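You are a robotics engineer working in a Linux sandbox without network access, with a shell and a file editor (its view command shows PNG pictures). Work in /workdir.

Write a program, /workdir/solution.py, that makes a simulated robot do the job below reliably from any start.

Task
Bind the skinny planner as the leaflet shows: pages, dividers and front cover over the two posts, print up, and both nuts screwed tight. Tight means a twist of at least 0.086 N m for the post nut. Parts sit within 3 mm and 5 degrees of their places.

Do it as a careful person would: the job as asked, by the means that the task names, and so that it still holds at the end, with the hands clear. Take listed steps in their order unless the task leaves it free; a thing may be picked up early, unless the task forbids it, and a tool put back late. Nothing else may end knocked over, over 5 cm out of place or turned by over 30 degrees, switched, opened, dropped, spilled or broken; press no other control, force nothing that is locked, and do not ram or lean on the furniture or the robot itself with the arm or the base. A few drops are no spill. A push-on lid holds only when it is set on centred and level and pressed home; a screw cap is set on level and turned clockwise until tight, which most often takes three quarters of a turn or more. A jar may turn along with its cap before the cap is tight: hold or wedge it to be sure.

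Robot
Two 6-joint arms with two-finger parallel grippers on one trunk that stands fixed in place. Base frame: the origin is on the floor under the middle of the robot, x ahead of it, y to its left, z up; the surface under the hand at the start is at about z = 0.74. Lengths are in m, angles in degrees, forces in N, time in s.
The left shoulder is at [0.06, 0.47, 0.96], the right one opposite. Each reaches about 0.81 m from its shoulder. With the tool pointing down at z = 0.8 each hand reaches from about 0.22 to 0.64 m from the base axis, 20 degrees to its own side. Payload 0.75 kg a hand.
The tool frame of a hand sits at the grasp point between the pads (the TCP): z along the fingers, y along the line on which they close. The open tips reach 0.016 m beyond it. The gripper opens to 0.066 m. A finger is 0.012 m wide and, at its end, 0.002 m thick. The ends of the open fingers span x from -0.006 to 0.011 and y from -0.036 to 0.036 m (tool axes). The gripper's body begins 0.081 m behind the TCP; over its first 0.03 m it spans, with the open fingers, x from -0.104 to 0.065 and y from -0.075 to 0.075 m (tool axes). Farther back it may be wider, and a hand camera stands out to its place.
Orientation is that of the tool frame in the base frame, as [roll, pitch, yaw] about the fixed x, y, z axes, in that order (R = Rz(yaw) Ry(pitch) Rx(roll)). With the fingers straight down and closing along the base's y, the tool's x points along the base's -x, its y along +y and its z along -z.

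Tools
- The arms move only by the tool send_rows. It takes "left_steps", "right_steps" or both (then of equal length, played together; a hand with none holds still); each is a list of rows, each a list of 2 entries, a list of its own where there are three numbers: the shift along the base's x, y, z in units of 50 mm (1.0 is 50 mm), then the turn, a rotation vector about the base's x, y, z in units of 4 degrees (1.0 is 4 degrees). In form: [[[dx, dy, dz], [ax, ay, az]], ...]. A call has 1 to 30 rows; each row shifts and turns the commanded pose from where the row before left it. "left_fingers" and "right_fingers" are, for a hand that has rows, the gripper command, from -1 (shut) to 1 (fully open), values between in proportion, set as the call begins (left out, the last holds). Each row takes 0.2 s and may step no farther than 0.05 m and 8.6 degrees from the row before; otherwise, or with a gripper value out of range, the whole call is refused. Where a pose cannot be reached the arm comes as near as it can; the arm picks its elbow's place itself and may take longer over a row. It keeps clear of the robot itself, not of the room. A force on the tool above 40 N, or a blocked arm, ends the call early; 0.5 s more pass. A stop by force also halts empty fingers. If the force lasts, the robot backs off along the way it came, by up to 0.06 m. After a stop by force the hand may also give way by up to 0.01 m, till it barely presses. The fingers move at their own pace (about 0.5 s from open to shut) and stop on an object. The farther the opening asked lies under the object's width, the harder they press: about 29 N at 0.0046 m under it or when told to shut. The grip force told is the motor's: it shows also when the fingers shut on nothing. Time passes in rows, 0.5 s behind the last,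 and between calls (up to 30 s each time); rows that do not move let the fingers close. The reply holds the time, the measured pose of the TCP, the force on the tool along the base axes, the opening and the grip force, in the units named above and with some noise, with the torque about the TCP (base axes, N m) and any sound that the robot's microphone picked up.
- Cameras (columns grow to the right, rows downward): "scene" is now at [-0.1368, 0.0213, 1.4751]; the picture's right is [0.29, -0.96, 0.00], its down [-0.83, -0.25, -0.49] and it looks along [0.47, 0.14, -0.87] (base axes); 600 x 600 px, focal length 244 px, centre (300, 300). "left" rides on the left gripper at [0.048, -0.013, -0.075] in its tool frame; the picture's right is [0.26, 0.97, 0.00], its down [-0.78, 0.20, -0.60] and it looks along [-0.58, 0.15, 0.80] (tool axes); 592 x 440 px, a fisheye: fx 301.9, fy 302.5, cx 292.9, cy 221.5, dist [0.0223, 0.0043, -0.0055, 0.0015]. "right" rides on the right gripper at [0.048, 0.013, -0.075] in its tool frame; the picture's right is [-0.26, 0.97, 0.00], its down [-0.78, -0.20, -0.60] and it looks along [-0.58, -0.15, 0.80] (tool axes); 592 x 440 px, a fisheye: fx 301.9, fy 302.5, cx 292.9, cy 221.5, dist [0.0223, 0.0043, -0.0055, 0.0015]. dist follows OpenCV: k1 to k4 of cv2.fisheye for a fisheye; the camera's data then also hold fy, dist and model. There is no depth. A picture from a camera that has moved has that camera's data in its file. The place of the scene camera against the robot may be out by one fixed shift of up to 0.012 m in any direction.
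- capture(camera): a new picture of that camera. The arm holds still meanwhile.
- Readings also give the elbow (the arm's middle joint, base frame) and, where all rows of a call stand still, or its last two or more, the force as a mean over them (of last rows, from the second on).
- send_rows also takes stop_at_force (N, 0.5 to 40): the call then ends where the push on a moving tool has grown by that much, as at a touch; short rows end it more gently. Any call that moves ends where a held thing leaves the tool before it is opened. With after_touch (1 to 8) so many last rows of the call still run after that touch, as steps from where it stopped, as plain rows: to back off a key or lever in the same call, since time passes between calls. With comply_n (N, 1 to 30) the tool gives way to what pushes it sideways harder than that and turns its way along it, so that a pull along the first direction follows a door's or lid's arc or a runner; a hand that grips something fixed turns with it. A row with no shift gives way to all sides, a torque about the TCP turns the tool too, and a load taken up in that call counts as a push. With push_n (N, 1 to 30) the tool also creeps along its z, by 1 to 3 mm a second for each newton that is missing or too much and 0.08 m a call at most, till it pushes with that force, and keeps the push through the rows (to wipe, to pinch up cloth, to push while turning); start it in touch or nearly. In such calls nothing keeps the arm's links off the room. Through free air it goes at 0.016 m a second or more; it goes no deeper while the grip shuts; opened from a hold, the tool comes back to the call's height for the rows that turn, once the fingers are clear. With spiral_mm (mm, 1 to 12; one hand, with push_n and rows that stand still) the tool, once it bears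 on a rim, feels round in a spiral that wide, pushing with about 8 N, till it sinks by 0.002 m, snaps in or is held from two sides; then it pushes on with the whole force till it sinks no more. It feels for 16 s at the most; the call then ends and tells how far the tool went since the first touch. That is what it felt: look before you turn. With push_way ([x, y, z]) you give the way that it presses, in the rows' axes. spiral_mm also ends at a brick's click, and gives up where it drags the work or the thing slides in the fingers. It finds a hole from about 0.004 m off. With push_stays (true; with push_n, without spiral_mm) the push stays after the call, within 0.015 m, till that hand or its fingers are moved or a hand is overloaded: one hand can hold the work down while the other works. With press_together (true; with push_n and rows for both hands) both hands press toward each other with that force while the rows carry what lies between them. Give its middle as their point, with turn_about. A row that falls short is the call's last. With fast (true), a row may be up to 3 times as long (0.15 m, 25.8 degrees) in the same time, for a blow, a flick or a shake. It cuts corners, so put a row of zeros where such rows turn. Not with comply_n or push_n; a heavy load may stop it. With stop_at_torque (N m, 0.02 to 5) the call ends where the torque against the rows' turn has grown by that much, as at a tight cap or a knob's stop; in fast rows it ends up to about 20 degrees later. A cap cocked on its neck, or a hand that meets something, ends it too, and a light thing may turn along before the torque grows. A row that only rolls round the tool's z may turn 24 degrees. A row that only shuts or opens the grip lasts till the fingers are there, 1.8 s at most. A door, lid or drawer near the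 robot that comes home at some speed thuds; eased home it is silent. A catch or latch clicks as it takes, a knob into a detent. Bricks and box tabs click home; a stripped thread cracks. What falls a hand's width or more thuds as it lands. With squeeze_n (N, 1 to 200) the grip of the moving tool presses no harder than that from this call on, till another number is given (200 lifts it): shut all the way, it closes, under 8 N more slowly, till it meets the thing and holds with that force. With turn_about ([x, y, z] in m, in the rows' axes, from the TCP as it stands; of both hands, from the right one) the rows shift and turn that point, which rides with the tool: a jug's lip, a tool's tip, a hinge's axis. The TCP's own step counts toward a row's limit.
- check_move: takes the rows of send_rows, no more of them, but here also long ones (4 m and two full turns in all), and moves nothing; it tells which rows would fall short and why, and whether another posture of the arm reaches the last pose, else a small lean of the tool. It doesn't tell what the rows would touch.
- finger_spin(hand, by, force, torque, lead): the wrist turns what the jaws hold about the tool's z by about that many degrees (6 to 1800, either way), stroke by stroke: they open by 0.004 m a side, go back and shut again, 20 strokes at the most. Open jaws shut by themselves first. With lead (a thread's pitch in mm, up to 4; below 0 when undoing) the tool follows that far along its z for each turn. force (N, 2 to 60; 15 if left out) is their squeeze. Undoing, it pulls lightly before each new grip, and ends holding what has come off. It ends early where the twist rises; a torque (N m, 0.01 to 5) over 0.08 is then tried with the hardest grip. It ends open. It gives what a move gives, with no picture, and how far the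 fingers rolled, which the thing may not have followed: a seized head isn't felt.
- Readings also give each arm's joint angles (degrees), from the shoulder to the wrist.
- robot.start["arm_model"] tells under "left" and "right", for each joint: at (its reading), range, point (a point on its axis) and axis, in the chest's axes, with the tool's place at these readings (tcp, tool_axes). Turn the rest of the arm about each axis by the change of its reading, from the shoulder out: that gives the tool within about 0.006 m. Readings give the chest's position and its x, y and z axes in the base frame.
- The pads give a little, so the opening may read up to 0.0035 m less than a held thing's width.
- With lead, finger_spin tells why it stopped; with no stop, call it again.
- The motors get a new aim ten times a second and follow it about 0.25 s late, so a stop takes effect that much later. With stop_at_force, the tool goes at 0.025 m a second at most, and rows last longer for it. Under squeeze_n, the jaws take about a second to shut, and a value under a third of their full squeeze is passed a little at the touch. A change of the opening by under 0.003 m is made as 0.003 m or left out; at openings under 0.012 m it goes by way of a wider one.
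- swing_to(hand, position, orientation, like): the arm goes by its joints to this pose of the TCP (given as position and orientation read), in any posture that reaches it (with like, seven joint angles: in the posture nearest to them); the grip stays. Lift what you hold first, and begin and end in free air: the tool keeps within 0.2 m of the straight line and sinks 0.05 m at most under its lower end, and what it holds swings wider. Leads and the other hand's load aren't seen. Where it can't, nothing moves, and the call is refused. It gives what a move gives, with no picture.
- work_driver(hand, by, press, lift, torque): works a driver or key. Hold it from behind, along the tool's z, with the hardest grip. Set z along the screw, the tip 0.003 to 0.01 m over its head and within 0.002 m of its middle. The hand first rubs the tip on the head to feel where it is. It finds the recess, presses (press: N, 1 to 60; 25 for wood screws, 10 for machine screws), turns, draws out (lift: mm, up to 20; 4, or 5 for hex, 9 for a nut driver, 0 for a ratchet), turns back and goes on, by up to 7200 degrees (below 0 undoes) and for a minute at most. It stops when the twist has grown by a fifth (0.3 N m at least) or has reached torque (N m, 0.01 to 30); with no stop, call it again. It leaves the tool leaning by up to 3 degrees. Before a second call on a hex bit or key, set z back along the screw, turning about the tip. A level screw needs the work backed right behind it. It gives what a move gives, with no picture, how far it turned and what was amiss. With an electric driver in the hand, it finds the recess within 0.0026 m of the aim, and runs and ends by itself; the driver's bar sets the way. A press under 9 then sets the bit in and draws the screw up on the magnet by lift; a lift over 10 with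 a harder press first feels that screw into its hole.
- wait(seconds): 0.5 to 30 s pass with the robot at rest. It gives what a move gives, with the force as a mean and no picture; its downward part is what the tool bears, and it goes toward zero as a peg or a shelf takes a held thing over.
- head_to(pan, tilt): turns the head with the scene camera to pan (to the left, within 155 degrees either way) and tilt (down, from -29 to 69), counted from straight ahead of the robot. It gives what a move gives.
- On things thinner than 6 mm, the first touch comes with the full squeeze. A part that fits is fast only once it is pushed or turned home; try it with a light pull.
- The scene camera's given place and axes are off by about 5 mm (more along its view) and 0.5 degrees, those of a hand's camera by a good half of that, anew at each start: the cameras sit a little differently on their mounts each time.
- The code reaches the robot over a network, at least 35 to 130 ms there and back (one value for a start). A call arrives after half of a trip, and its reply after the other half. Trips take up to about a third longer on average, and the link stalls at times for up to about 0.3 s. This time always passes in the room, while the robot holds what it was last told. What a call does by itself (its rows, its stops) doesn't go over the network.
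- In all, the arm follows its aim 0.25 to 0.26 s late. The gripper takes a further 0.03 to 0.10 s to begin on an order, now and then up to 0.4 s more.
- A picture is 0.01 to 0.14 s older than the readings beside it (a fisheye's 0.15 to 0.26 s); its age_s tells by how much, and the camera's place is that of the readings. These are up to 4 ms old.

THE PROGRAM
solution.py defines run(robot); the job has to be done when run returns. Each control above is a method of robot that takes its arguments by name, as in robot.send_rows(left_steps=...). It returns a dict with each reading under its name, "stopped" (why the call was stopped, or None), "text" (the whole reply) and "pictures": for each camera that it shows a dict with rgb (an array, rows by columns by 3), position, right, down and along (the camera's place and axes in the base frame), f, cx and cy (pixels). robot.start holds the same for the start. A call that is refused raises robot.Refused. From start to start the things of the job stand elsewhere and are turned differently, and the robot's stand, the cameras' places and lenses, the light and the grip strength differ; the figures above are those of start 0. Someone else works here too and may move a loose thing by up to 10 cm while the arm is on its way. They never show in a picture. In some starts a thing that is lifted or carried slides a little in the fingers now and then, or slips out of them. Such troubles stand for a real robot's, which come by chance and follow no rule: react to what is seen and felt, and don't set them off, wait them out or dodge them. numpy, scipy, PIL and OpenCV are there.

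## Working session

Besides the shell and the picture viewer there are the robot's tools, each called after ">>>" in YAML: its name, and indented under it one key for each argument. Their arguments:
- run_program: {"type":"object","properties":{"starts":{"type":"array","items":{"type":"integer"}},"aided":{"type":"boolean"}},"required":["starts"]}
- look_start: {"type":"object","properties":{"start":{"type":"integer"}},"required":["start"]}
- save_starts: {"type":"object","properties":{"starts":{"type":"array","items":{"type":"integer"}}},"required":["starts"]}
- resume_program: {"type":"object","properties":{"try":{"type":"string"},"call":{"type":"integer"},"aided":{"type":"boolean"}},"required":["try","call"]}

Start 0 reads:
time: 0.0
left_position: [0.4291, 0.3023, 0.9967]
left_orientation: [179.5, -1.0, 179.9]
left_wrist_force: [-0.7, 0.1, 0.0]
left_wrist_torque: [0.01, -0.03, 0.0]
left_grip_width: 0.066
left_gripper_force: 0.0
left_joint angles: [24.4, 10.6, 0.0, 88.6, 0.0, 82.1, 24.3]
left_elbow: [0.1631, 0.423, 1.244]
right_position: [0.3349, -0.1109, 1.0422]
right_orientation: [-179.0, -0.8, -179.7]
right_wrist_force: [0.4, -0.3, -0.2]
right_wrist_torque: [-0.02, 0.01, 0.0]
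right_grip_width: 0.066
right_gripper_force: 0.1
right_joint angles: [52.6, 19.7, 0.0, 66.5, 0.0, 95.1, 52.2]
right_elbow: [0.156, -0.345, 1.222]
chest position: [0.0, 0.0001, 0.9601]
chest axes: [[1.0, 0.0, 0.0], [0.0, 1.0, 0.0], [0.0, 0.0, 1.0]]
head pan, tilt: [16.9, 60.8]
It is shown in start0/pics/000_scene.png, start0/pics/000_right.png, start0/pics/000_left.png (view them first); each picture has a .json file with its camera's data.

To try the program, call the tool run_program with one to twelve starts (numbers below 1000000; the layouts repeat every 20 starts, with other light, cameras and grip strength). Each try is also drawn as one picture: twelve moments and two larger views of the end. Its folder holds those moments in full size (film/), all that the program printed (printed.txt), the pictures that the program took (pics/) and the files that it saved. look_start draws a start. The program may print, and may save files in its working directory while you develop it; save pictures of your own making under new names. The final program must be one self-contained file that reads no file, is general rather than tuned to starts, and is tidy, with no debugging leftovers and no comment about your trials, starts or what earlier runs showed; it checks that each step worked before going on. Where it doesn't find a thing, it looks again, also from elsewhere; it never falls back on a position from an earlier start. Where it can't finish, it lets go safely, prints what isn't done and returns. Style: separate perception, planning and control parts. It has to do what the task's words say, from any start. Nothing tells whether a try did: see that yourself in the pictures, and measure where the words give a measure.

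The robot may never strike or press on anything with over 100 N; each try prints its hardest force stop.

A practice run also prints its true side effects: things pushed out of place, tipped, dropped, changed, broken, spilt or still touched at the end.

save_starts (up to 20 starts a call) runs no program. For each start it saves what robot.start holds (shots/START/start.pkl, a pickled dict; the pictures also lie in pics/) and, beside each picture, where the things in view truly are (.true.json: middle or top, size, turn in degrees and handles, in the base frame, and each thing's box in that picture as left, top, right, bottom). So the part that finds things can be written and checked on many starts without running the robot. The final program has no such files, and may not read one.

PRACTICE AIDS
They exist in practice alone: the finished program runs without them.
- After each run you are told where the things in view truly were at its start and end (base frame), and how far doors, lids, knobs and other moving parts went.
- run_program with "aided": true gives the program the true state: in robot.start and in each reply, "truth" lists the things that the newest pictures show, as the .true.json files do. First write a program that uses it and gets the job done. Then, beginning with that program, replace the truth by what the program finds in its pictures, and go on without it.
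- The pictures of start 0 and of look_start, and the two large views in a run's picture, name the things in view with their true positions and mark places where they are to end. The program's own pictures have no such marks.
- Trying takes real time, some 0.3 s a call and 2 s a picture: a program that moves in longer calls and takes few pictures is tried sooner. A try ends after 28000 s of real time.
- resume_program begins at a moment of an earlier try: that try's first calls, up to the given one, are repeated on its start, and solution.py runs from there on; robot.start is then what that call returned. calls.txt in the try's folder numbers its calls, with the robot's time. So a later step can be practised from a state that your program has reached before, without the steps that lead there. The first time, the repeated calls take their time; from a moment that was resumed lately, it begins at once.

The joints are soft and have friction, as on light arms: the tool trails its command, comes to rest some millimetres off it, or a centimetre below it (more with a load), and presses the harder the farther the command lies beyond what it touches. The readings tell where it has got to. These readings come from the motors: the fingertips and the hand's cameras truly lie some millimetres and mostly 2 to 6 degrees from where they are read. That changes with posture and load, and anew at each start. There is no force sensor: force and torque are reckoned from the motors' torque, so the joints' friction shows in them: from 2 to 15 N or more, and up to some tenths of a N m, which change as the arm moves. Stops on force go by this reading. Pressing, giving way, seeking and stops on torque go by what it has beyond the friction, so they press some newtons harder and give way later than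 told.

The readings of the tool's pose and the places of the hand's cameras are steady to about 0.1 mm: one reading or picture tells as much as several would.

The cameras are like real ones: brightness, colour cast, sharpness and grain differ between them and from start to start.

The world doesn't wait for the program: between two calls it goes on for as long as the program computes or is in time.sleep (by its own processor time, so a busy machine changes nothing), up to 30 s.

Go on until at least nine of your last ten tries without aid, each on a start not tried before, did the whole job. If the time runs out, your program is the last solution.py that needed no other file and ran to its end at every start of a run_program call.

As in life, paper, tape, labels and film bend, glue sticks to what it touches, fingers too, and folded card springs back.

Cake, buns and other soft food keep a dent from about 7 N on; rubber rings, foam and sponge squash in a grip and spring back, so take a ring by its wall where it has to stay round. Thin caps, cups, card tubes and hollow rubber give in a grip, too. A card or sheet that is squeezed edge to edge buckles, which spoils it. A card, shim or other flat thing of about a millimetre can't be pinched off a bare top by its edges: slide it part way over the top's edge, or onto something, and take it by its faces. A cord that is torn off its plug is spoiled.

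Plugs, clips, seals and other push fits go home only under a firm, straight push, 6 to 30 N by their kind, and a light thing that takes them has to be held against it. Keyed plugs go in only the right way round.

```bash
cd /workdir; ls -laR . | head -50; for f in start0/pics/*.json; do echo $f; cat $f; echo; done; nproc; free -g; python3 -c "import numpy, scipy, cv2, PIL; print(numpy.__version__, scipy.__version__, cv2.__version__, PIL.__version__)"
```

```text
.:
total 16
drwxr-xr-x  4 agent agent 4096 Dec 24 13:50 .
drwxr-xr-x 22 root  root  4096 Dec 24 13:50 ..
drwxr-xr-x  2 agent agent 4096 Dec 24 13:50 pics
drwxr-xr-x  3 agent agent 4096 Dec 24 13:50 start0

./pics:
total 8
drwxr-xr-x 2 agent agent 4096 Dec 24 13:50 .
drwxr-xr-x 4 agent agent 4096 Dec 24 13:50 ..

./start0:
total 12
drwxr-xr-x 3 agent agent 4096 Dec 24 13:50 .
drwxr-xr-x 4 agent agent 4096 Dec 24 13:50 ..
drwxr-xr-x 2 agent agent 4096 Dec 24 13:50 pics

./start0/pics:
total 1232
drwxr-xr-x 2 agent agent   4096 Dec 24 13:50 .
drwxr-xr-x 3 agent agent   4096 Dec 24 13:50 ..
-rw-r--r-- 1 agent agent    272 Jan  1  1970 000_left.json
-rw-r--r-- 1 agent agent 332756 Jan  1  1970 000_left.png
-rw-r--r-- 1 agent agent    274 Jan  1  1970 000_right.json
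-rw-r--r-- 1 agent agent 342805 Jan  1  1970 000_right.png
-rw-r--r-- 1 agent agent    198 Jan  1  1970 000_scene.json
-rw-r--r-- 1 agent agent 560988 Jan  1  1970 000_scene.png
start0/pics/000_left.json
{"position": [0.3825, 0.289, 1.072], "right": [-0.2548, 0.9669, 0.0133], "down": [0.7867, 0.1993, 0.5844], "along": [0.5624, 0.1594, -0.8114], "f": 301.9, "cx": 292.9, "cy": 221.5, "fy": 302.5, "dist": [0.0223, 0.0043, -0.0055, 0.0015], "model": "fisheye", "age_s": 0.199}
start0/pics/000_right.json
{"position": [0.2871, -0.0975, 1.1177], "right": [0.2487, 0.9683, -0.0209], "down": [0.7853, -0.189, 0.5896], "along": [0.567, -0.163, -0.8075], "f": 301.9, "cx": 292.9, "cy": 221.5, "fy": 302.5, "dist": [0.0223, 0.0043, -0.0055, 0.0015], "model": "fisheye", "age_s": 0.181}
start0/pics/000_scene.json
{"position": [-0.1368, 0.0213, 1.4751], "right": [0.2899, -0.9571, 0.0], "down": [-0.835, -0.2529, -0.4886], "along": [0.4676, 0.1416, -0.8725], "f": 244.0, "cx": 300.0, "cy": 300.0, "age_s": 0.092}
2
               total        used        free      shared  buff/cache   available
Mem:               3           0           3           0           0           3
Swap:              0           0           0
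2.3.5 1.16.1 4.12.0 12.3.0
```

View /workdir/start0/pics/000_scene.png

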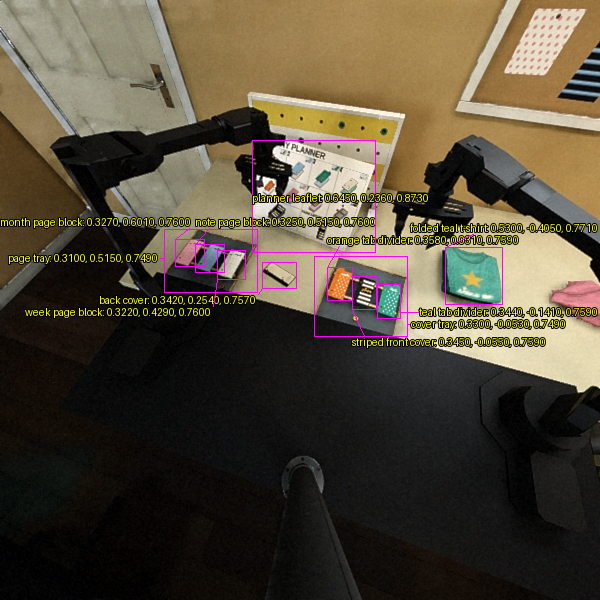

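View /workdir/start0/pics/000_right.png

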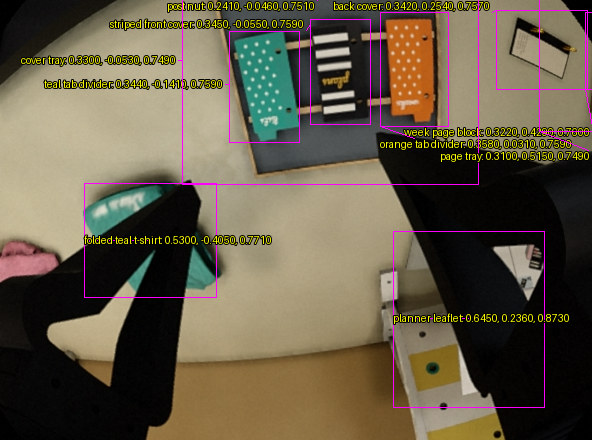

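View /workdir/start0/pics/000_left.png

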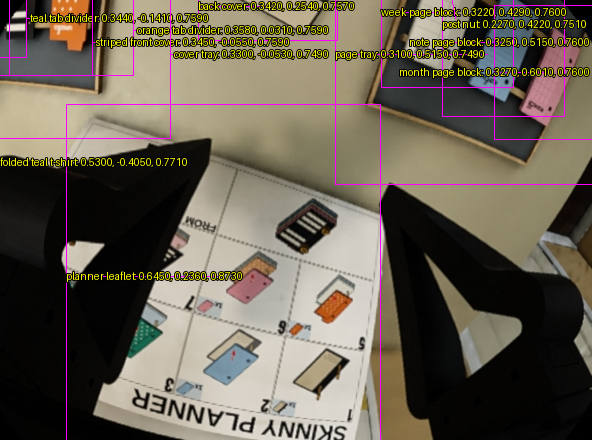

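>>> save_starts:
  starts: [0,1,2,3,4,5,6,7,8,9,10,11,12,13,14,15,16,17,18,19]

```text
shots/0: start.pkl, pics/000_scene.true.json, pics/000_right.true.json, pics/000_left.true.json
shots/1: start.pkl, pics/000_scene.true.json, pics/000_right.true.json, pics/000_left.true.json
shots/2: start.pkl, pics/000_scene.true.json, pics/000_right.true.json, pics/000_left.true.json
shots/3: start.pkl, pics/000_scene.true.json, pics/000_right.true.json, pics/000_left.true.json
shots/4: start.pkl, pics/000_scene.true.json, pics/000_right.true.json, pics/000_left.true.json
shots/5: start.pkl, pics/000_scene.true.json, pics/000_right.true.json, pics/000_left.true.json
shots/6: start.pkl, pics/000_scene.true.json, pics/000_right.true.json, pics/000_left.true.json
shots/7: start.pkl, pics/000_scene.true.json, pics/000_right.true.json, pics/000_left.true.json
shots/8: start.pkl, pics/000_scene.true.json, pics/000_right.true.json, pics/000_left.true.json
shots/9: start.pkl, pics/000_scene.true.json, pics/000_right.true.json, pics/000_left.true.json
shots/10: start.pkl, pics/000_scene.true.json, pics/000_right.true.json, pics/000_left.true.json
shots/11: start.pkl, pics/000_scene.true.json, pics/000_right.true.json, pics/000_left.true.json
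shots/12: start.pkl, pics/000_scene.true.json, pics/000_right.true.json, pics/000_left.true.json
shots/13: start.pkl, pics/000_scene.true.json, pics/000_right.true.json, pics/000_left.true.json
shots/14: start.pkl, pics/000_scene.true.json, pics/000_right.true.json, pics/000_left.true.json
shots/15: start.pkl, pics/000_scene.true.json, pics/000_right.true.json, pics/000_left.true.json
shots/16: start.pkl, pics/000_scene.true.json, pics/000_right.true.json, pics/000_left.true.json
shots/17: start.pkl, pics/000_scene.true.json, pics/000_right.true.json, pics/000_left.true.json
shots/18: start.pkl, pics/000_scene.true.json, pics/000_right.true.json, pics/000_left.true.json
shots/19: start.pkl, pics/000_scene.true.json, pics/000_right.true.json, pics/000_left.true.json
```

```bash
cd /workdir; ls shots/0 shots/0/pics; cat shots/0/pics/000_scene.true.json; echo; python3 -c "
import pickle, pprint
d=pickle.load(open('shots/0/start.pkl','rb'))
for k,v in d.items():
    if k=='pictures':
        for c,p in v.items(): print(c,{kk:(vv if kk!='rgb' else vv.shape) for kk,vv in p.items()})
    else: print(k,':'); pprint.pprint(v,width=200)
"
```

```text
shots/0:
pics
start.pkl

shots/0/pics:
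000_left.json
000_left.png
000_left.true.json
000_right.json
000_right.png
000_right.true.json
000_scene.json
000_scene.png
000_scene.true.json
{"time_s": 0.0, "things": [{"name": "back cover", "centre": [0.342, 0.254, 0.757], "size": [0.056, 0.117, 0.035], "yaw": -20.0, "tilt": 0, "foot_top_z": [0.74, 0.775], "box": [262, 262, 296, 288]}, {"name": "note page block", "centre": [0.325, 0.515, 0.76], "size": [0.056, 0.117, 0.005], "yaw": -92.0, "tilt": 0, "foot_top_z": [0.758, 0.763], "box": [195, 244, 224, 272]}, {"name": "teal tab divider", "centre": [0.344, -0.141, 0.759], "size": [0.056, 0.128, 0.003], "yaw": -95.0, "tilt": 0, "foot_top_z": [0.758, 0.761], "box": [377, 284, 400, 318]}, {"name": "week page block", "centre": [0.322, 0.429, 0.76], "size": [0.056, 0.117, 0.005], "yaw": -92.0, "tilt": 0, "foot_top_z": [0.758, 0.763], "box": [217, 250, 245, 279]}, {"name": "orange tab divider", "centre": [0.358, 0.031, 0.759], "size": [0.056, 0.128, 0.003], "yaw": -95.0, "tilt": 0, "foot_top_z": [0.758, 0.761], "box": [327, 267, 352, 300]}, {"name": "month page block", "centre": [0.327, 0.601, 0.76], "size": [0.056, 0.117, 0.005], "yaw": -92.0, "tilt": 0, "foot_top_z": [0.758, 0.763], "box": [175, 239, 204, 266]}, {"name": "striped front cover", "centre": [0.345, -0.055, 0.759], "size": [0.056, 0.117, 0.003], "yaw": -95.0, "tilt": 0, "foot_top_z": [0.758, 0.761], "box": [352, 276, 376, 309]}, {"name": "post nut", "centre": [0.227, 0.422, 0.751], "size": [0.015, 0.015, 0.01], "yaw": -62.0, "tilt": 0, "foot_top_z": [0.746, 0.756]}, {"name": "post nut", "centre": [0.241, -0.046, 0.751], "size": [0.015, 0.015, 0.01], "yaw": 85.0, "tilt": 0, "foot_top_z": [0.746, 0.756]}, {"name": "planner leaflet", "centre": [0.645, 0.236, 0.873], "size": [0.42, 0.193, 0.265], "yaw": -100.0, "tilt":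 0, "foot_top_z": [0.74, 1.005], "box": [252, 140, 375, 252]}, {"name": "cover tray", "centre": [0.33, -0.053, 0.749], "size": [0.26, 0.28, 0.018], "yaw": -95.0, "tilt": 0, "foot_top_z": [0.74, 0.758], "box": [314, 256, 407, 336]}, {"name": "page tray", "centre": [0.31, 0.515, 0.749], "size": [0.26, 0.28, 0.018], "yaw": -92.0, "tilt": 0, "foot_top_z": [0.74, 0.758], "box": [164, 229, 257, 292]}, {"name": "folded teal t-shirt", "centre": [0.53, -0.405, 0.771], "size": [0.189, 0.229, 0.021], "yaw": -89.0, "tilt": 0, "foot_top_z": [0.761, 0.782], "box": [445, 247, 502, 304]}]}
stopped :
None
text :
('time: 0.0\n'
 'left_position: [0.4291, 0.3023, 0.9967]\n'
 'left_orientation: [179.5, -1.0, 179.9]\n'
 'left_wrist_force: [-0.7, 0.1, 0.0]\n'
 'left_wrist_torque: [0.01, -0.03, 0.0]\n'
 'left_grip_width: 0.066\n'
 'left_gripper_force: 0.0\n'
 'left_joint angles: [24.4, 10.6, 0.0, 88.6, 0.0, 82.1, 24.3]\n'
 'left_elbow: [0.1631, 0.423, 1.244]\n'
 'right_position: [0.3349, -0.1109, 1.0422]\n'
 'right_orientation: [-179.0, -0.8, -179.7]\n'
 'right_wrist_force: [0.4, -0.3, -0.2]\n'
 'right_wrist_torque: [-0.02, 0.01, 0.0]\n'
 'right_grip_width: 0.066\n'
 'right_gripper_force: 0.1\n'
 'right_joint angles: [52.6, 19.7, 0.0, 66.5, 0.0, 95.1, 52.2]\n'
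 'right_elbow: [0.156, -0.345, 1.222]\n'
 'chest position: [0.0, 0.0001, 0.9601]\n'
 'chest axes: [[1.0, 0.0, 0.0], [0.0, 1.0, 0.0], [0.0, 0.0, 1.0]]\n'
 'head pan, tilt: [16.9, 60.8]')
time :
0.0
left_position :
[0.4291, 0.3023, 0.9967]
left_orientation :
[179.5, -1.0, 179.9]
left_wrist_force :
[-0.7, 0.1, 0.0]
left_wrist_torque :
[0.01, -0.03, 0.0]
left_grip_width :
0.066
left_gripper_force :
0.0
left_joint angles :
[24.4, 10.6, 0.0, 88.6, 0.0, 82.1, 24.3]
left_elbow :
[0.1631, 0.423, 1.244]
right_position :
[0.3349, -0.1109, 1.0422]
right_orientation :
[-179.0, -0.8, -179.7]
right_wrist_force :
[0.4, -0.3, -0.2]
right_wrist_torque :
[-0.02, 0.01, 0.0]
right_grip_width :
0.066
right_gripper_force :
0.1
right_joint angles :
[52.6, 19.7, 0.0, 66.5, 0.0, 95.1, 52.2]
right_elbow :
[0.156, -0.345, 1.222]
chest position :
[0.0, 0.0001, 0.9601]
chest axes :
[[1.0, 0.0, 0.0], [0.0, 1.0, 0.0], [0.0, 0.0, 1.0]]
head pan, tilt :
[16.9, 60.8]
scene {'position': array([-0.1368,  0.0213,  1.4751]), 'right': array([ 0.2899, -0.9571,  0.    ]), 'down': array([-0.835 , -0.2529, -0.4886]), 'along': array([ 0.4676,  0.1416, -0.8725]), 'f': 244.0, 'cx': 300.0, 'cy': 300.0, 'age_s': 0.092, 'rgb': (600, 600, 3)}
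right {'position': array([ 0.2871, -0.0975,  1.1177]), 'right': array([ 0.2487,  0.9683, -0.0209]), 'down': array([ 0.7853, -0.189 ,  0.5896]), 'along': array([ 0.567 , -0.163 , -0.8075]), 'f': 301.9, 'cx': 292.9, 'cy': 221.5, 'fy': 302.5, 'dist': array([ 0.0223,  0.0043, -0.0055,  0.0015]), 'model': 'fisheye', 'age_s': 0.181, 'rgb': (440, 592, 3)}
left {'position': array([0.3825, 0.289 , 1.072 ]), 'right': array([-0.2548,  0.9669,  0.0133]), 'down': array([0.7867, 0.1993, 0.5844]), 'along': array([ 0.5624,  0.1594, -0.8114]), 'f': 301.9, 'cx': 292.9, 'cy': 221.5, 'fy': 302.5, 'dist': array([ 0.0223,  0.0043, -0.0055,  0.0015]), 'model': 'fisheye', 'age_s': 0.199, 'rgb': (440, 592, 3)}
arm_model :
{'left': {'at': [24.43, 10.55, 0.0, 88.57, -0.02, 82.09, 24.25],
          'axis': [[0.0, 0.0, -1.0], [0.4136, 0.9105, 0.0], [0.0, 0.0, 0.0], [0.4136, 0.9105, 0.0], [-0.899, 0.4084, 0.1585], [0.4136, 0.9104, 0.0003], [0.019, -0.009, 0.9998]],
          'point': [[0.06, 0.47, -0.048], [0.06, 0.47, 0.0], [0.06, 0.47, 0.0], [0.1633, 0.4231, 0.284], [0.3431, 0.3414, 0.2523], [0.433, 0.3006, 0.2365], [0.431, 0.3015, 0.1318]],
          'range': [[-175.0, 175.0], [-104.0, 70.0], [0.0, 0.0], [2.0, 178.0], [-175.0, 175.0], [-105.0, 126.0], [-175.0, 175.0]],
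          'slides': [False, False, False, False, False, False, False],
          'tcp': [0.4293, 0.3024, 0.0368],
          'tool_axes': [[-0.9998, 0.0022, 0.0182], [0.0024, 1.0, 0.0089], [-0.0182, 0.009, -0.9998]]},
 'right': {'at': [52.56, 19.72, 0.0, 66.55, 0.03, 95.06, 52.17],
           'axis': [[0.0, 0.0, 1.0], [-0.794, 0.6079, 0.0], [0.0, 0.0, 0.0], [-0.794, 0.6079, 0.0], [0.6066, 0.7923, 0.0651], [-0.794, 0.6079, 0.0006], [-0.0145, -0.018, -0.9997]],
           'point': [[0.06, -0.47, -0.0481], [0.06, -0.47, 0.0], [0.06, -0.47, 0.0], [0.1556, -0.3451, 0.2623], [0.277, -0.1866, 0.2753], [0.3376, -0.1074, 0.2818], [0.3361, -0.1093, 0.1771]],
           'range': [[-175.0, 175.0], [-104.0, 70.0], [0.0, 0.0], [2.0, 178.0], [-175.0, 175.0], [-105.0, 126.0], [-175.0, 175.0]],
           'slides': [False, False, False, False, False, False, False],
           'tcp': [0.3348, -0.111, 0.0821],
           'tool_axes': [[-0.9999, -0.0059, 0.0138], [-0.0061, 0.9998, -0.0179], [-0.0137, -0.018, -0.9997]]}}
```

```bash
cd /workdir; python3 -c "
import json,pickle
for s in range(20):
    t=json.load(open(f'shots/{s}/pics/000_scene.true.json'))['things']
    d=pickle.load(open(f'shots/{s}/start.pkl','rb'))
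    print('==',s,d['left_position'],d['right_position'],d['head pan, tilt'],d['pictures']['scene']['position'],d['pictures']['scene']['f'],d['chest position'], d['arm_model']['left']['point'][1])
    for x in sorted(t,key=lambda x:-x['centre'][1]): print('    ',x['name'],x['centre'],x['size'],x['yaw'])
" > layouts.txt; head -90 layouts.txt; python3 -c "
from PIL import Image
W=Image.new('RGB',(5*400,4*300))
for s in range(20):
    im=Image.open(f'shots/{s}/pics/000_scene.png').crop((100,100,500,400))
    W.paste(im,((s%5)*400,(s//5)*300))
W.save('m.png')
"
```

```text
== 0 [0.4291, 0.3023, 0.9967] [0.3349, -0.1109, 1.0422] [16.9, 60.8] [-0.1368  0.0213  1.4751] 244.0 [0.0, 0.0001, 0.9601] [0.06, 0.47, 0.0]
     month page block [0.327, 0.601, 0.76] [0.056, 0.117, 0.005] -92.0
     note page block [0.325, 0.515, 0.76] [0.056, 0.117, 0.005] -92.0
     page tray [0.31, 0.515, 0.749] [0.26, 0.28, 0.018] -92.0
     week page block [0.322, 0.429, 0.76] [0.056, 0.117, 0.005] -92.0
     post nut [0.227, 0.422, 0.751] [0.015, 0.015, 0.01] -62.0
     back cover [0.342, 0.254, 0.757] [0.056, 0.117, 0.035] -20.0
     planner leaflet [0.645, 0.236, 0.873] [0.42, 0.193, 0.265] -100.0
     orange tab divider [0.358, 0.031, 0.759] [0.056, 0.128, 0.003] -95.0
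     post nut [0.241, -0.046, 0.751] [0.015, 0.015, 0.01] 85.0
     cover tray [0.33, -0.053, 0.749] [0.26, 0.28, 0.018] -95.0
     striped front cover [0.345, -0.055, 0.759] [0.056, 0.117, 0.003] -95.0
     teal tab divider [0.344, -0.141, 0.759] [0.056, 0.128, 0.003] -95.0
     folded teal t-shirt [0.53, -0.405, 0.771] [0.189, 0.229, 0.021] -89.0
== 1 [0.4208, 0.2562, 0.9832] [0.3341, -0.1127, 1.0268] [23.8, 47.4] [-0.1249  0.0363  1.4942] 237.1 [-0.0, 0.0002, 0.96] [0.06, 0.47, 0.0]
     month page block [0.398, 0.657, 0.76] [0.056, 0.117, 0.005] -97.0
     page tray [0.372, 0.573, 0.749] [0.26, 0.28, 0.018] -97.0
     note page block [0.387, 0.571, 0.76] [0.056, 0.117, 0.005] -97.0
     post nut [0.286, 0.523, 0.751] [0.015, 0.015, 0.01] -22.0
     week page block [0.377, 0.486, 0.76] [0.056, 0.117, 0.005] -97.0
     planner leaflet [0.686, 0.274, 0.873] [0.42, 0.193, 0.265] -82.0
     back cover [0.439, 0.24, 0.757] [0.056, 0.117, 0.035] 125.0
     orange tab divider [0.376, 0.049, 0.759] [0.056, 0.128, 0.003] -87.0
     post nut [0.287, -0.033, 0.751] [0.015, 0.015, 0.01] 138.0
     striped front cover [0.375, -0.037, 0.759] [0.056, 0.117, 0.003] -87.0
     cover tray [0.36, -0.038, 0.749] [0.26, 0.28, 0.018] -87.0
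     teal tab divider [0.385, -0.123, 0.759] [0.056, 0.128, 0.003] -87.0
     folded teal t-shirt [0.59, -0.351, 0.75] [0.189, 0.229, 0.021] -91.0
     folded teal t-shirt [0.58, -0.355, 0.771] [0.189, 0.229, 0.021] -89.0
== 2 [0.325, 0.1392, 1.0289] [0.3257, -0.1359, 1.0332] [18.3, 57.4] [-0.133   0.0245  1.4796] 252.9 [-0.0002, -0.0, 0.9601] [0.06, 0.47, 0.0]
     month page block [0.323, 0.573, 0.76] [0.056, 0.117, 0.005] -88.0
     note page block [0.326, 0.487, 0.76] [0.056, 0.117, 0.005] -88.0
     page tray [0.311, 0.486, 0.749] [0.26, 0.28, 0.018] -88.0
     post nut [0.241, 0.453, 0.751] [0.015, 0.015, 0.01] 52.0
     week page block [0.329, 0.401, 0.76] [0.056, 0.117, 0.005] -88.0
     planner leaflet [0.634, 0.226, 0.873] [0.42, 0.193, 0.265] -85.0
     back cover [0.419, 0.195, 0.757] [0.056, 0.117, 0.035] -165.0
     orange tab divider [0.371, 0.026, 0.759] [0.056, 0.128, 0.003] -93.0
     post nut [0.255, -0.053, 0.751] [0.015, 0.015, 0.01] 87.0
     cover tray [0.345, -0.058, 0.749] [0.26, 0.28, 0.018] -93.0
     striped front cover [0.36, -0.059, 0.759] [0.056, 0.117, 0.003] -93.0
     teal tab divider [0.361, -0.145, 0.759] [0.056, 0.128, 0.003] -93.0
     folded teal t-shirt [0.54, -0.401, 0.75] [0.189, 0.229, 0.021] -91.0
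     folded teal t-shirt [0.53, -0.405, 0.771] [0.189, 0.229, 0.021] -89.0
== 3 [0.3191, 0.1538, 1.0572] [0.3166, -0.157, 1.0458] [12.6, 48.1] [-0.1201  0.0195  1.4932] 247.4 [0.0, 0.0, 0.9601] [0.06, 0.47, 0.0]
     month page block [0.39, 0.576, 0.76] [0.056, 0.117, 0.005] -91.0
     note page block [0.388, 0.49, 0.76] [0.056, 0.117, 0.005] -91.0
     post nut [0.294, 0.419, 0.751] [0.015, 0.015, 0.01] 158.0
     week page block [0.387, 0.404, 0.76] [0.056, 0.117, 0.005] -91.0
     back cover [0.391, 0.192, 0.757] [0.056, 0.117, 0.035] -122.0
     planner leaflet [0.664, 0.165, 0.873] [0.42, 0.193, 0.265] -86.0
     orange tab divider [0.389, 0.008, 0.759] [0.056, 0.128, 0.003] -82.0
     striped front cover [0.395, -0.078, 0.759] [0.056, 0.117, 0.003] -82.0
     cover tray [0.38, -0.08, 0.749] [0.26, 0.28, 0.018] -82.0
     post nut [0.291, -0.093, 0.751] [0.015, 0.015, 0.01] 98.0
     teal tab divider [0.412, -0.163, 0.759] [0.056, 0.128, 0.003] -82.0
== 4 [0.3298, 0.1274, 1.0414] [0.3548, -0.2196, 0.9821] [13.0, 58.8] [-0.1329  0.0171  1.4777] 301.4 [-0.0003, 0.0001, 0.96] [0.06, 0.47, 0.0]
     month page block [0.394, 0.516, 0.76] [0.056, 0.117, 0.005] -88.0
     note page block [0.397, 0.43, 0.76] [0.056, 0.117, 0.005] -88.0
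     page tray [0.382, 0.43, 0.749] [0.26, 0.28, 0.018] -88.0
     post nut [0.282, 0.386, 0.751] [0.015, 0.015, 0.01] 23.0
     week page block [0.399, 0.344, 0.76] [0.056, 0.117, 0.005] -88.0
     planner leaflet [0.677, 0.181, 0.873] [0.42, 0.193, 0.265] -91.0
     back cover [0.448, 0.162, 0.757] [0.056, 0.117, 0.035] -100.0
     orange tab divider [0.379, -0.039, 0.759] [0.056, 0.128, 0.003] -83.0
     striped front cover [0.384, -0.125, 0.759] [0.056, 0.117, 0.003] -83.0
     cover tray [0.369, -0.126, 0.749] [0.26, 0.28, 0.018] -83.0
     post nut [0.279, -0.137, 0.751] [0.015, 0.015, 0.01] 97.0
     teal tab divider [0.399, -0.21, 0.759] [0.056, 0.128, 0.003] -83.0
     folded teal t-shirt [0.59, -0.45, 0.75] [0.189, 0.229, 0.021] -91.0
     folded teal t-shirt [0.58, -0.454, 0.771] [0.189, 0.229, 0.021] -89.0
== 5 [0.3605, 0.2117, 1.0495] [0.3371, -0.1018, 1.0264] [23.5, 45.3] [-0.1226  0.0366  1.4975] 245.0 [0.0, 0.0001, 0.96] [0.06, 0.47, 0.0]
     month page block [0.44, 0.575, 0.76] [0.056, 0.117, 0.005] -90.0
     note page block [0.44, 0.489, 0.76] [0.056, 0.117, 0.005] -90.0
     post nut [0.335, 0.489, 0.751] [0.015, 0.015, 0.01] 90.0
     page tray [0.425, 0.489, 0.749] [0.26, 0.28, 0.018] -90.0
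     week page block [0.44, 0.403, 0.76] [0.056, 0.117, 0.005] -90.0
     back cover [0.461, 0.265, 0.757] [0.056, 0.117, 0.035] 32.0
     planner leaflet [0.734, 0.23, 0.873] [0.42, 0.193, 0.265] -87.0
     orange tab divider [0.441, 0.02, 0.759] [0.056, 0.128, 0.003] -95.0
     post nut [0.324, -0.057, 0.751] [0.015, 0.015, 0.01] 85.0
     cover tray [0.413, -0.064, 0.749] [0.26, 0.28, 0.018] -95.0
     striped front cover [0.428, -0.065, 0.759] [0.056, 0.117, 0.003] -95.0
     teal tab divider [0.427, -0.151, 0.759] [0.056, 0.128, 0.003] -95.0
== 6 [0.3419, 0.3264, 1.0457] [0.2867, -0.0219, 1.0725] [17.0, 60.5] [-0.1365  0.0216  1.4754] 225.1 [-0.0, 0.0001, 0.9602] [0.06, 0.47, 0.0]
     month page block [0.34, 0.684, 0.76] [0.056, 0.117, 0.005] -82.0
     note page block [0.352, 0.599, 0.76] [0.056, 0.117, 0.005] -82.0
     page tray [0.337, 0.597, 0.749] [0.26, 0.28, 0.018] -82.0
     post nut [0.249, 0.57, 0.751] [0.015, 0.015, 0.01] -76.0
     week page block [0.363, 0.514, 0.76] [0.056, 0.117, 0.005] -82.0
```

View /workdir/m.png

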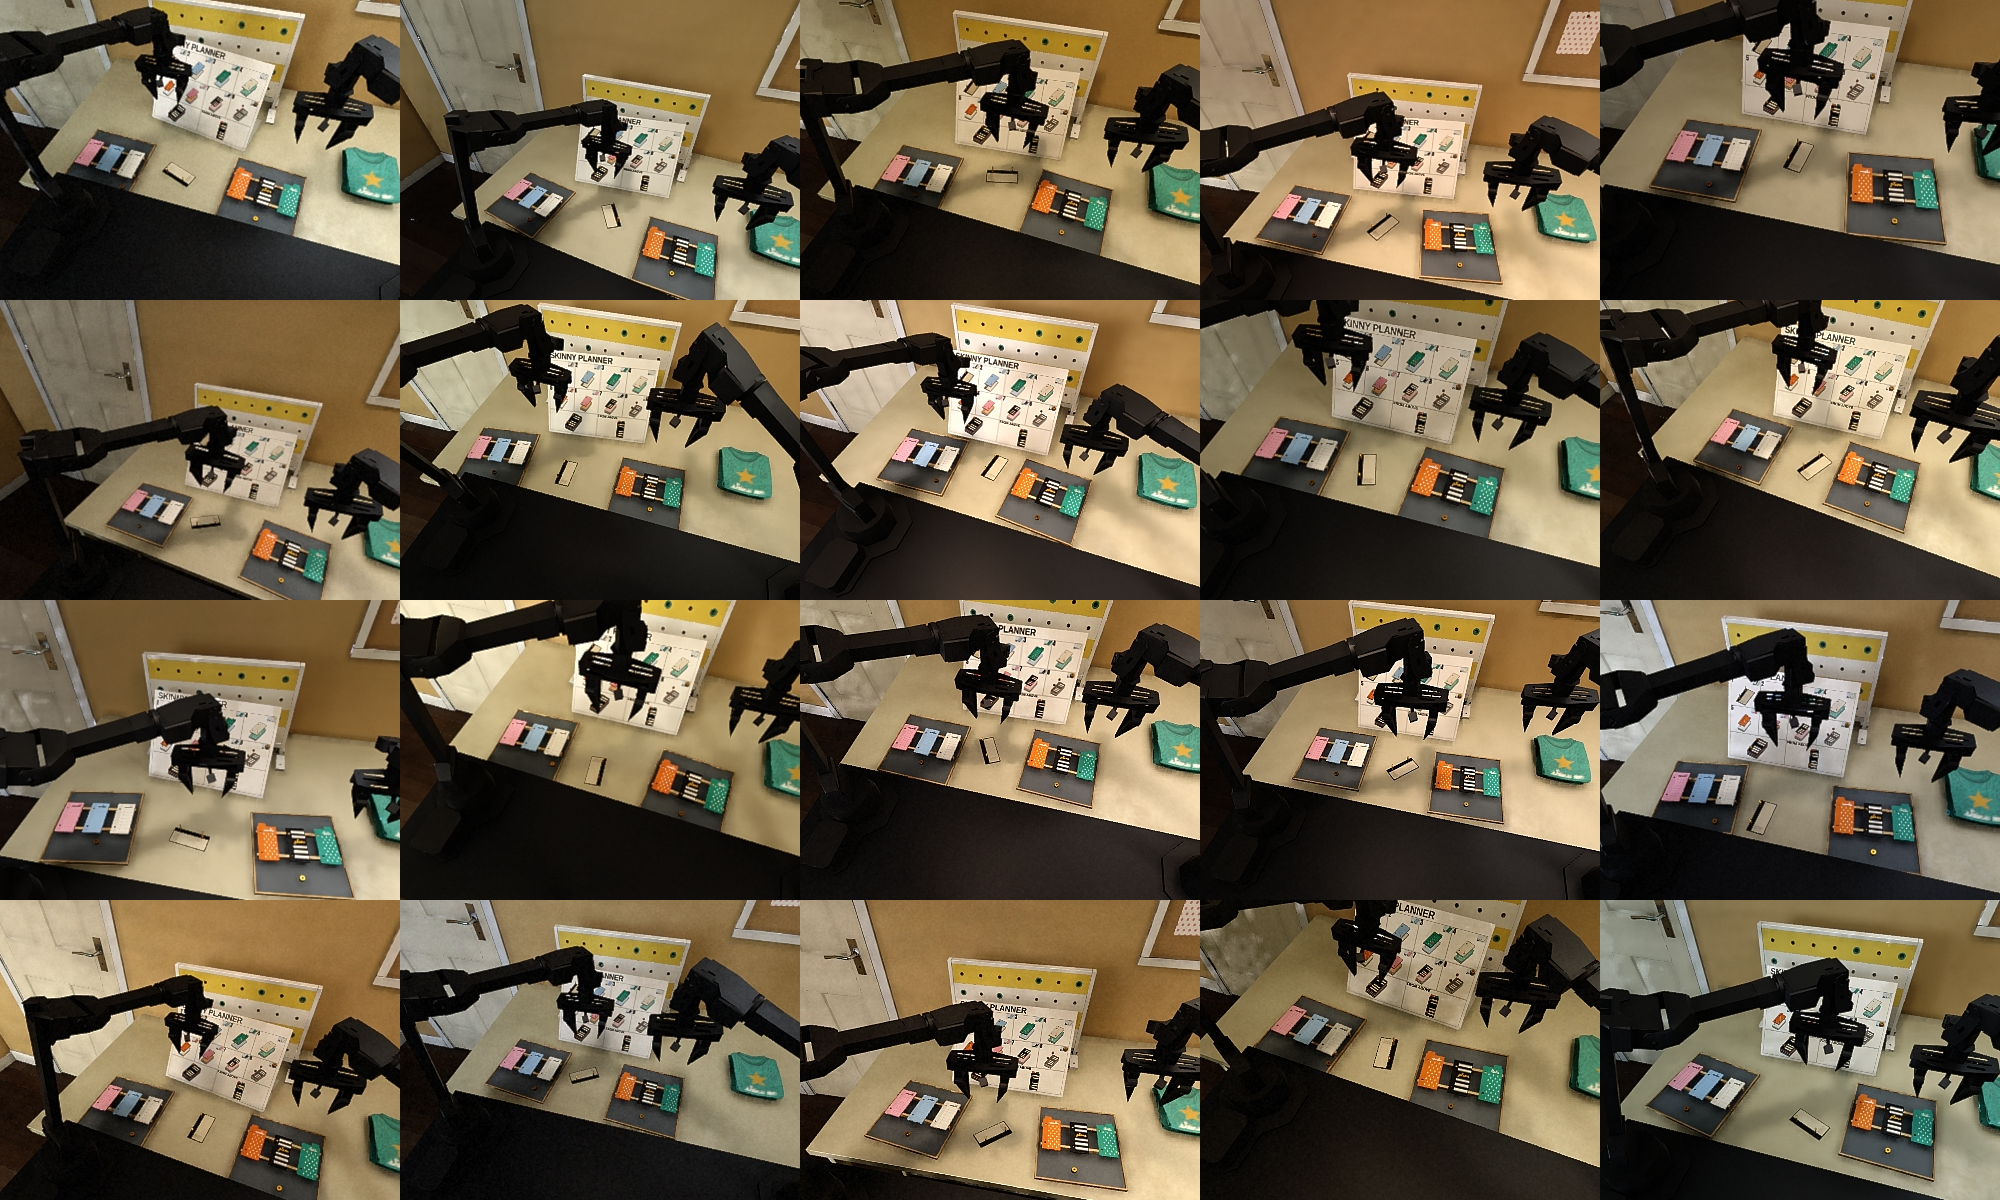

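```bash
cd /workdir; python3 -c "
import json,pickle,glob
import numpy as np
for s in range(20):
    T={}
    for f in glob.glob(f'shots/{s}/pics/*.true.json'):
        for x in json.load(open(f))['things']:
            n=x['name']
            if n=='post nut': n+= 'L' if x['centre'][1]>0.2 else 'R'
            T[n]=x
    d=pickle.load(open(f'shots/{s}/start.pkl','rb'))
    def g(n):
        if n not in T: return '   ---   '
        x=T[n]; return '%s(%.3f,%.3f,%4d)'%(n[:5],x['centre'][0],x['centre'][1],x['yaw'])
    print(s,*[g(n) for n in ['back cover','month page block','week page block','orange tab divider','teal tab divider','post nutL','post nutR','planner leaflet']],T['back cover']['foot_top_z'], d['pictures']['left']['f'], d['pictures']['right']['f'])
"; python3 -c "
from PIL import Image
W=Image.new('RGB',(3*592,2*440))
for i,(s,c) in enumerate([(0,'left'),(1,'left'),(6,'left'),(7,'left'),(9,'left'),(18,'left')]):
    im=Image.open(f'shots/{s}/pics/000_{c}.png').rotate(180)
    W.paste(im,((i%3)*592,(i//3)*440))
W.save('m.png')
"
```

```text
0 back (0.342,0.254, -20) month(0.327,0.601, -92) week (0.322,0.429, -92) orang(0.358,0.031, -95) teal (0.344,-0.141, -95) post (0.227,0.422, -62) post (0.241,-0.046,  85) plann(0.645,0.236,-100) [0.74, 0.775] 301.9 301.9
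1 back (0.439,0.240, 125) month(0.398,0.657, -97) week (0.377,0.486, -97) orang(0.376,0.049, -87) teal (0.385,-0.123, -87) post (0.286,0.523, -22) post (0.287,-0.033, 138) plann(0.686,0.274, -82) [0.74, 0.775] 301.9 301.9
2 back (0.419,0.195,-165) month(0.323,0.573, -88) week (0.329,0.401, -88) orang(0.371,0.026, -93) teal (0.361,-0.145, -93) post (0.241,0.453,  52) post (0.255,-0.053,  87) plann(0.634,0.226, -85) [0.74, 0.775] 301.9 301.9
3 back (0.391,0.192,-122) month(0.390,0.576, -91) week (0.387,0.404, -91) orang(0.389,0.008, -82) teal (0.412,-0.163, -82) post (0.294,0.419, 158) post (0.291,-0.093,  98) plann(0.664,0.165, -86) [0.74, 0.775] 301.9 301.9
4 back (0.448,0.162,-100) month(0.394,0.516, -88) week (0.399,0.344, -88) orang(0.379,-0.039, -83) teal (0.399,-0.210, -83) post (0.282,0.386,  23) post (0.279,-0.137,  97) plann(0.677,0.181, -91) [0.74, 0.775] 301.9 301.9
5 back (0.461,0.265,  32) month(0.440,0.575, -90) week (0.440,0.403, -90) orang(0.441,0.020, -95) teal (0.427,-0.151, -95) post (0.335,0.489,  90) post (0.324,-0.057,  85) plann(0.734,0.230, -87) [0.74, 0.775] 301.9 301.9
6 back (0.334,0.305, -89) month(0.340,0.684, -82) week (0.363,0.514, -82) orang(0.355,0.068, -88) teal (0.360,-0.104, -88) post (0.249,0.570, -76) post (0.264,-0.038, 110) plann(0.643,0.263, -83) [0.74, 0.775] 301.9 301.9
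7 back (0.446,0.244,-100) month(0.406,0.595, -87) week (0.413,0.424, -87) orang(0.401,0.114, -95) teal (0.385,-0.057, -95) post (0.313,0.419,  38) post (0.283,0.039,  85) plann(0.657,0.283, -89) [0.74, 0.775] 301.9 301.9
8 back (0.350,0.260, -73) month(0.352,0.577, -89) week (0.354,0.405, -89) orang(0.362,0.074, -94) teal (0.349,-0.097, -94) post (0.252,0.397,-167) post (0.246,-0.003,  86) plann(0.618,0.238, -91) [0.74, 0.775] 301.9 301.9
9 back (0.380,0.185,-117) month(0.391,0.540, -90) week (0.391,0.368, -90) orang(0.411,0.065, -90) teal (0.410,-0.107, -90) post (0.271,0.420, -90) post (0.300,-0.020,  90) plann(0.660,0.222, -85) [0.74, 0.775] 301.9 301.9
10 back (0.379,0.146, 172) month(0.378,0.536, -82) week (0.404,0.366, -82) orang(0.402,-0.086, -83) teal (0.422,-0.257, -83) post (0.310,0.418, -95) post (0.302,-0.185,  97) plann(0.700,0.136, -95) [0.74, 0.775] 301.9 301.9
11 back (0.309,0.190,  97) month(0.358,0.531, -87) week (0.366,0.359, -87) orang(0.355,-0.044, -95) teal (0.340,-0.215, -95) post (0.277,0.339,-152) post (0.238,-0.120,  85)    ---    [0.74, 0.775] 301.9 301.9
12 back (0.406,0.178, -63) month(0.379,0.496, -91) week (0.375,0.324, -91) orang(0.424,-0.004, -93) teal (0.415,-0.176, -93) post (0.290,0.400, 108) post (0.309,-0.084,  87) plann(0.686,0.131, -88) [0.74, 0.775] 301.9 301.9
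13 back (0.404,0.140,-134) month(0.416,0.494, -89) week (0.419,0.322, -89) orang(0.398,-0.021, -87) teal (0.408,-0.192, -87) post (0.317,0.379,-133) post (0.293,-0.113,  93)    ---    [0.74, 0.775] 301.9 301.9
14 back (0.301,0.241, -95) month(0.338,0.543, -81) week (0.365,0.374, -81) orang(0.356,-0.005, -84) teal (0.374,-0.176, -84) post (0.246,0.371,-147) post (0.255,-0.101,  96) plann(0.613,0.230, -90) [0.74, 0.775] 301.9 301.9
15 back (0.367,0.223, -94) month(0.352,0.593, -89) week (0.356,0.421, -89) orang(0.366,0.038, -91) teal (0.364,-0.134, -91) post (0.247,0.426,   0) post (0.241,-0.066,  13) plann(0.626,0.237, -96) [0.74, 0.775] 301.9 301.9
16 back (0.418,0.218,  32) month(0.422,0.530, -96) week (0.404,0.359, -96) orang(0.396,0.039, -94) teal (0.385,-0.132, -94) post (0.300,0.386,  20) post (0.280,-0.039,  86) plann(0.678,0.177, -92) [0.74, 0.775] 301.9 301.9
17 back (0.413,0.135,  41) month(0.470,0.472, -98) week (0.446,0.302, -98) orang(0.441,-0.052, -88) teal (0.447,-0.224, -88) post (0.354,0.402,  82) post (0.323,-0.125, 136) plann(0.719,0.126, -91) [0.74, 0.775] 301.9 301.9
18 back (0.358,0.273, 101) month(0.351,0.608, -95) week (0.336,0.437, -95) orang(0.339,0.119, -83) teal (0.358,-0.051, -83) post (0.251,0.413, 177) post (0.248,0.033, -97) plann(0.636,0.291, -93) [0.74, 0.775] 301.9 301.9
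19 back (0.351,0.135, -24) month(0.415,0.584,-101) week (0.383,0.415,-101) orang(0.429,-0.019, -92) teal (0.422,-0.191, -92) post (0.296,0.519,  79) post (0.315,-0.101,  88) plann(0.693,0.175, -90) [0.74, 0.775] 301.9 301.9
```

View /workdir/m.png

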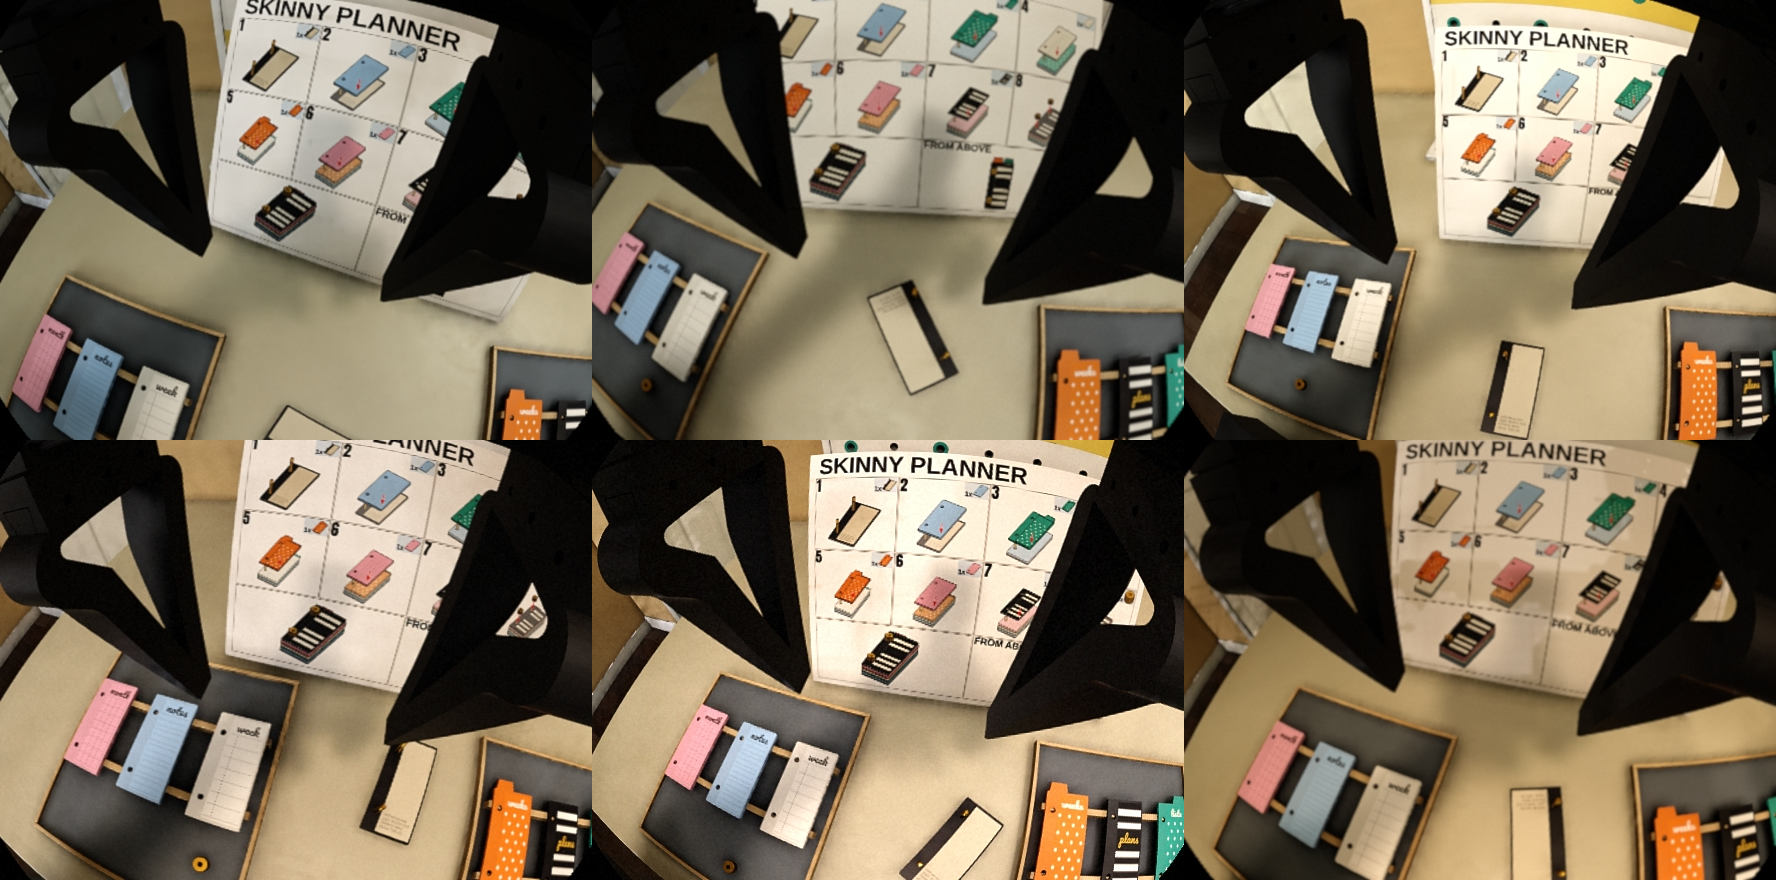

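>>> look_start:
  start: 8

```text
time: 0.0
left_position: [0.3547, 0.2943, 1.0493]
left_orientation: [179.4, -1.0, 179.9]
left_wrist_force: [1.0, 0.0, 0.1]
left_wrist_torque: [0.03, 0.02, 0.02]
left_grip_width: 0.066
left_gripper_force: 0.0
left_joint angles: [30.8, -2.3, 0.0, 94.8, 0.0, 88.7, 30.6]
left_elbow: [0.1009, 0.4459, 1.2619]
right_position: [0.3453, -0.0655, 0.9843]
right_orientation: [-178.9, -0.7, -179.7]
right_wrist_force: [-0.2, -0.6, -0.1]
right_wrist_torque: [-0.01, 0.01, 0.0]
right_grip_width: 0.066
right_gripper_force: 0.0
right_joint angles: [54.8, 29.5, 0.0, 62.0, 0.0, 89.8, 54.5]
right_elbow: [0.1752, -0.3071, 1.1922]
chest position: [0.0001, -0.0002, 0.9601]
chest axes: [[1.0, 0.0, 0.0], [0.0, 1.0, 0.0], [0.0, 0.0, 1.0]]
head pan, tilt: [16.3, 60.1]
pictures: runs/002_start8/pics/000_scene.png, runs/002_start8/pics/000_right.png, runs/002_start8/pics/000_left.png
```

View /workdir/runs/002_start8/pics/000_left.png

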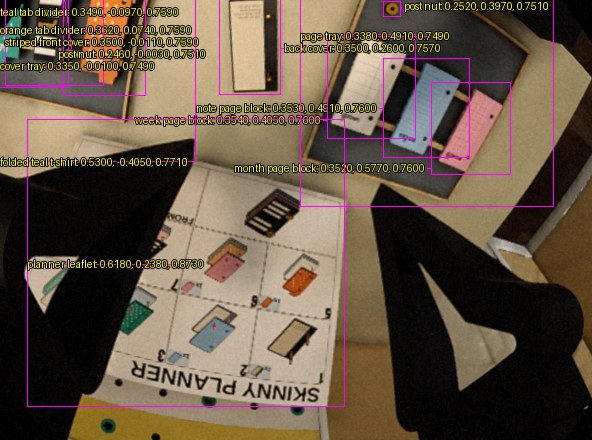

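```bash
cd /workdir; python3 -c "
from PIL import Image
W=Image.new('RGB',(5*380,4*300))
import json
for s in range(20):
    t=[x for x in json.load(open(f'shots/{s}/pics/000_scene.true.json'))['things'] if 'leaflet' in x['name']]
    im=Image.open(f'shots/{s}/pics/000_left.png').rotate(180).crop((140,0,520,300))
    W.paste(im,((s%5)*380,(s//5)*300))
W.save('m.png')
"
```

```text
(no output)
```

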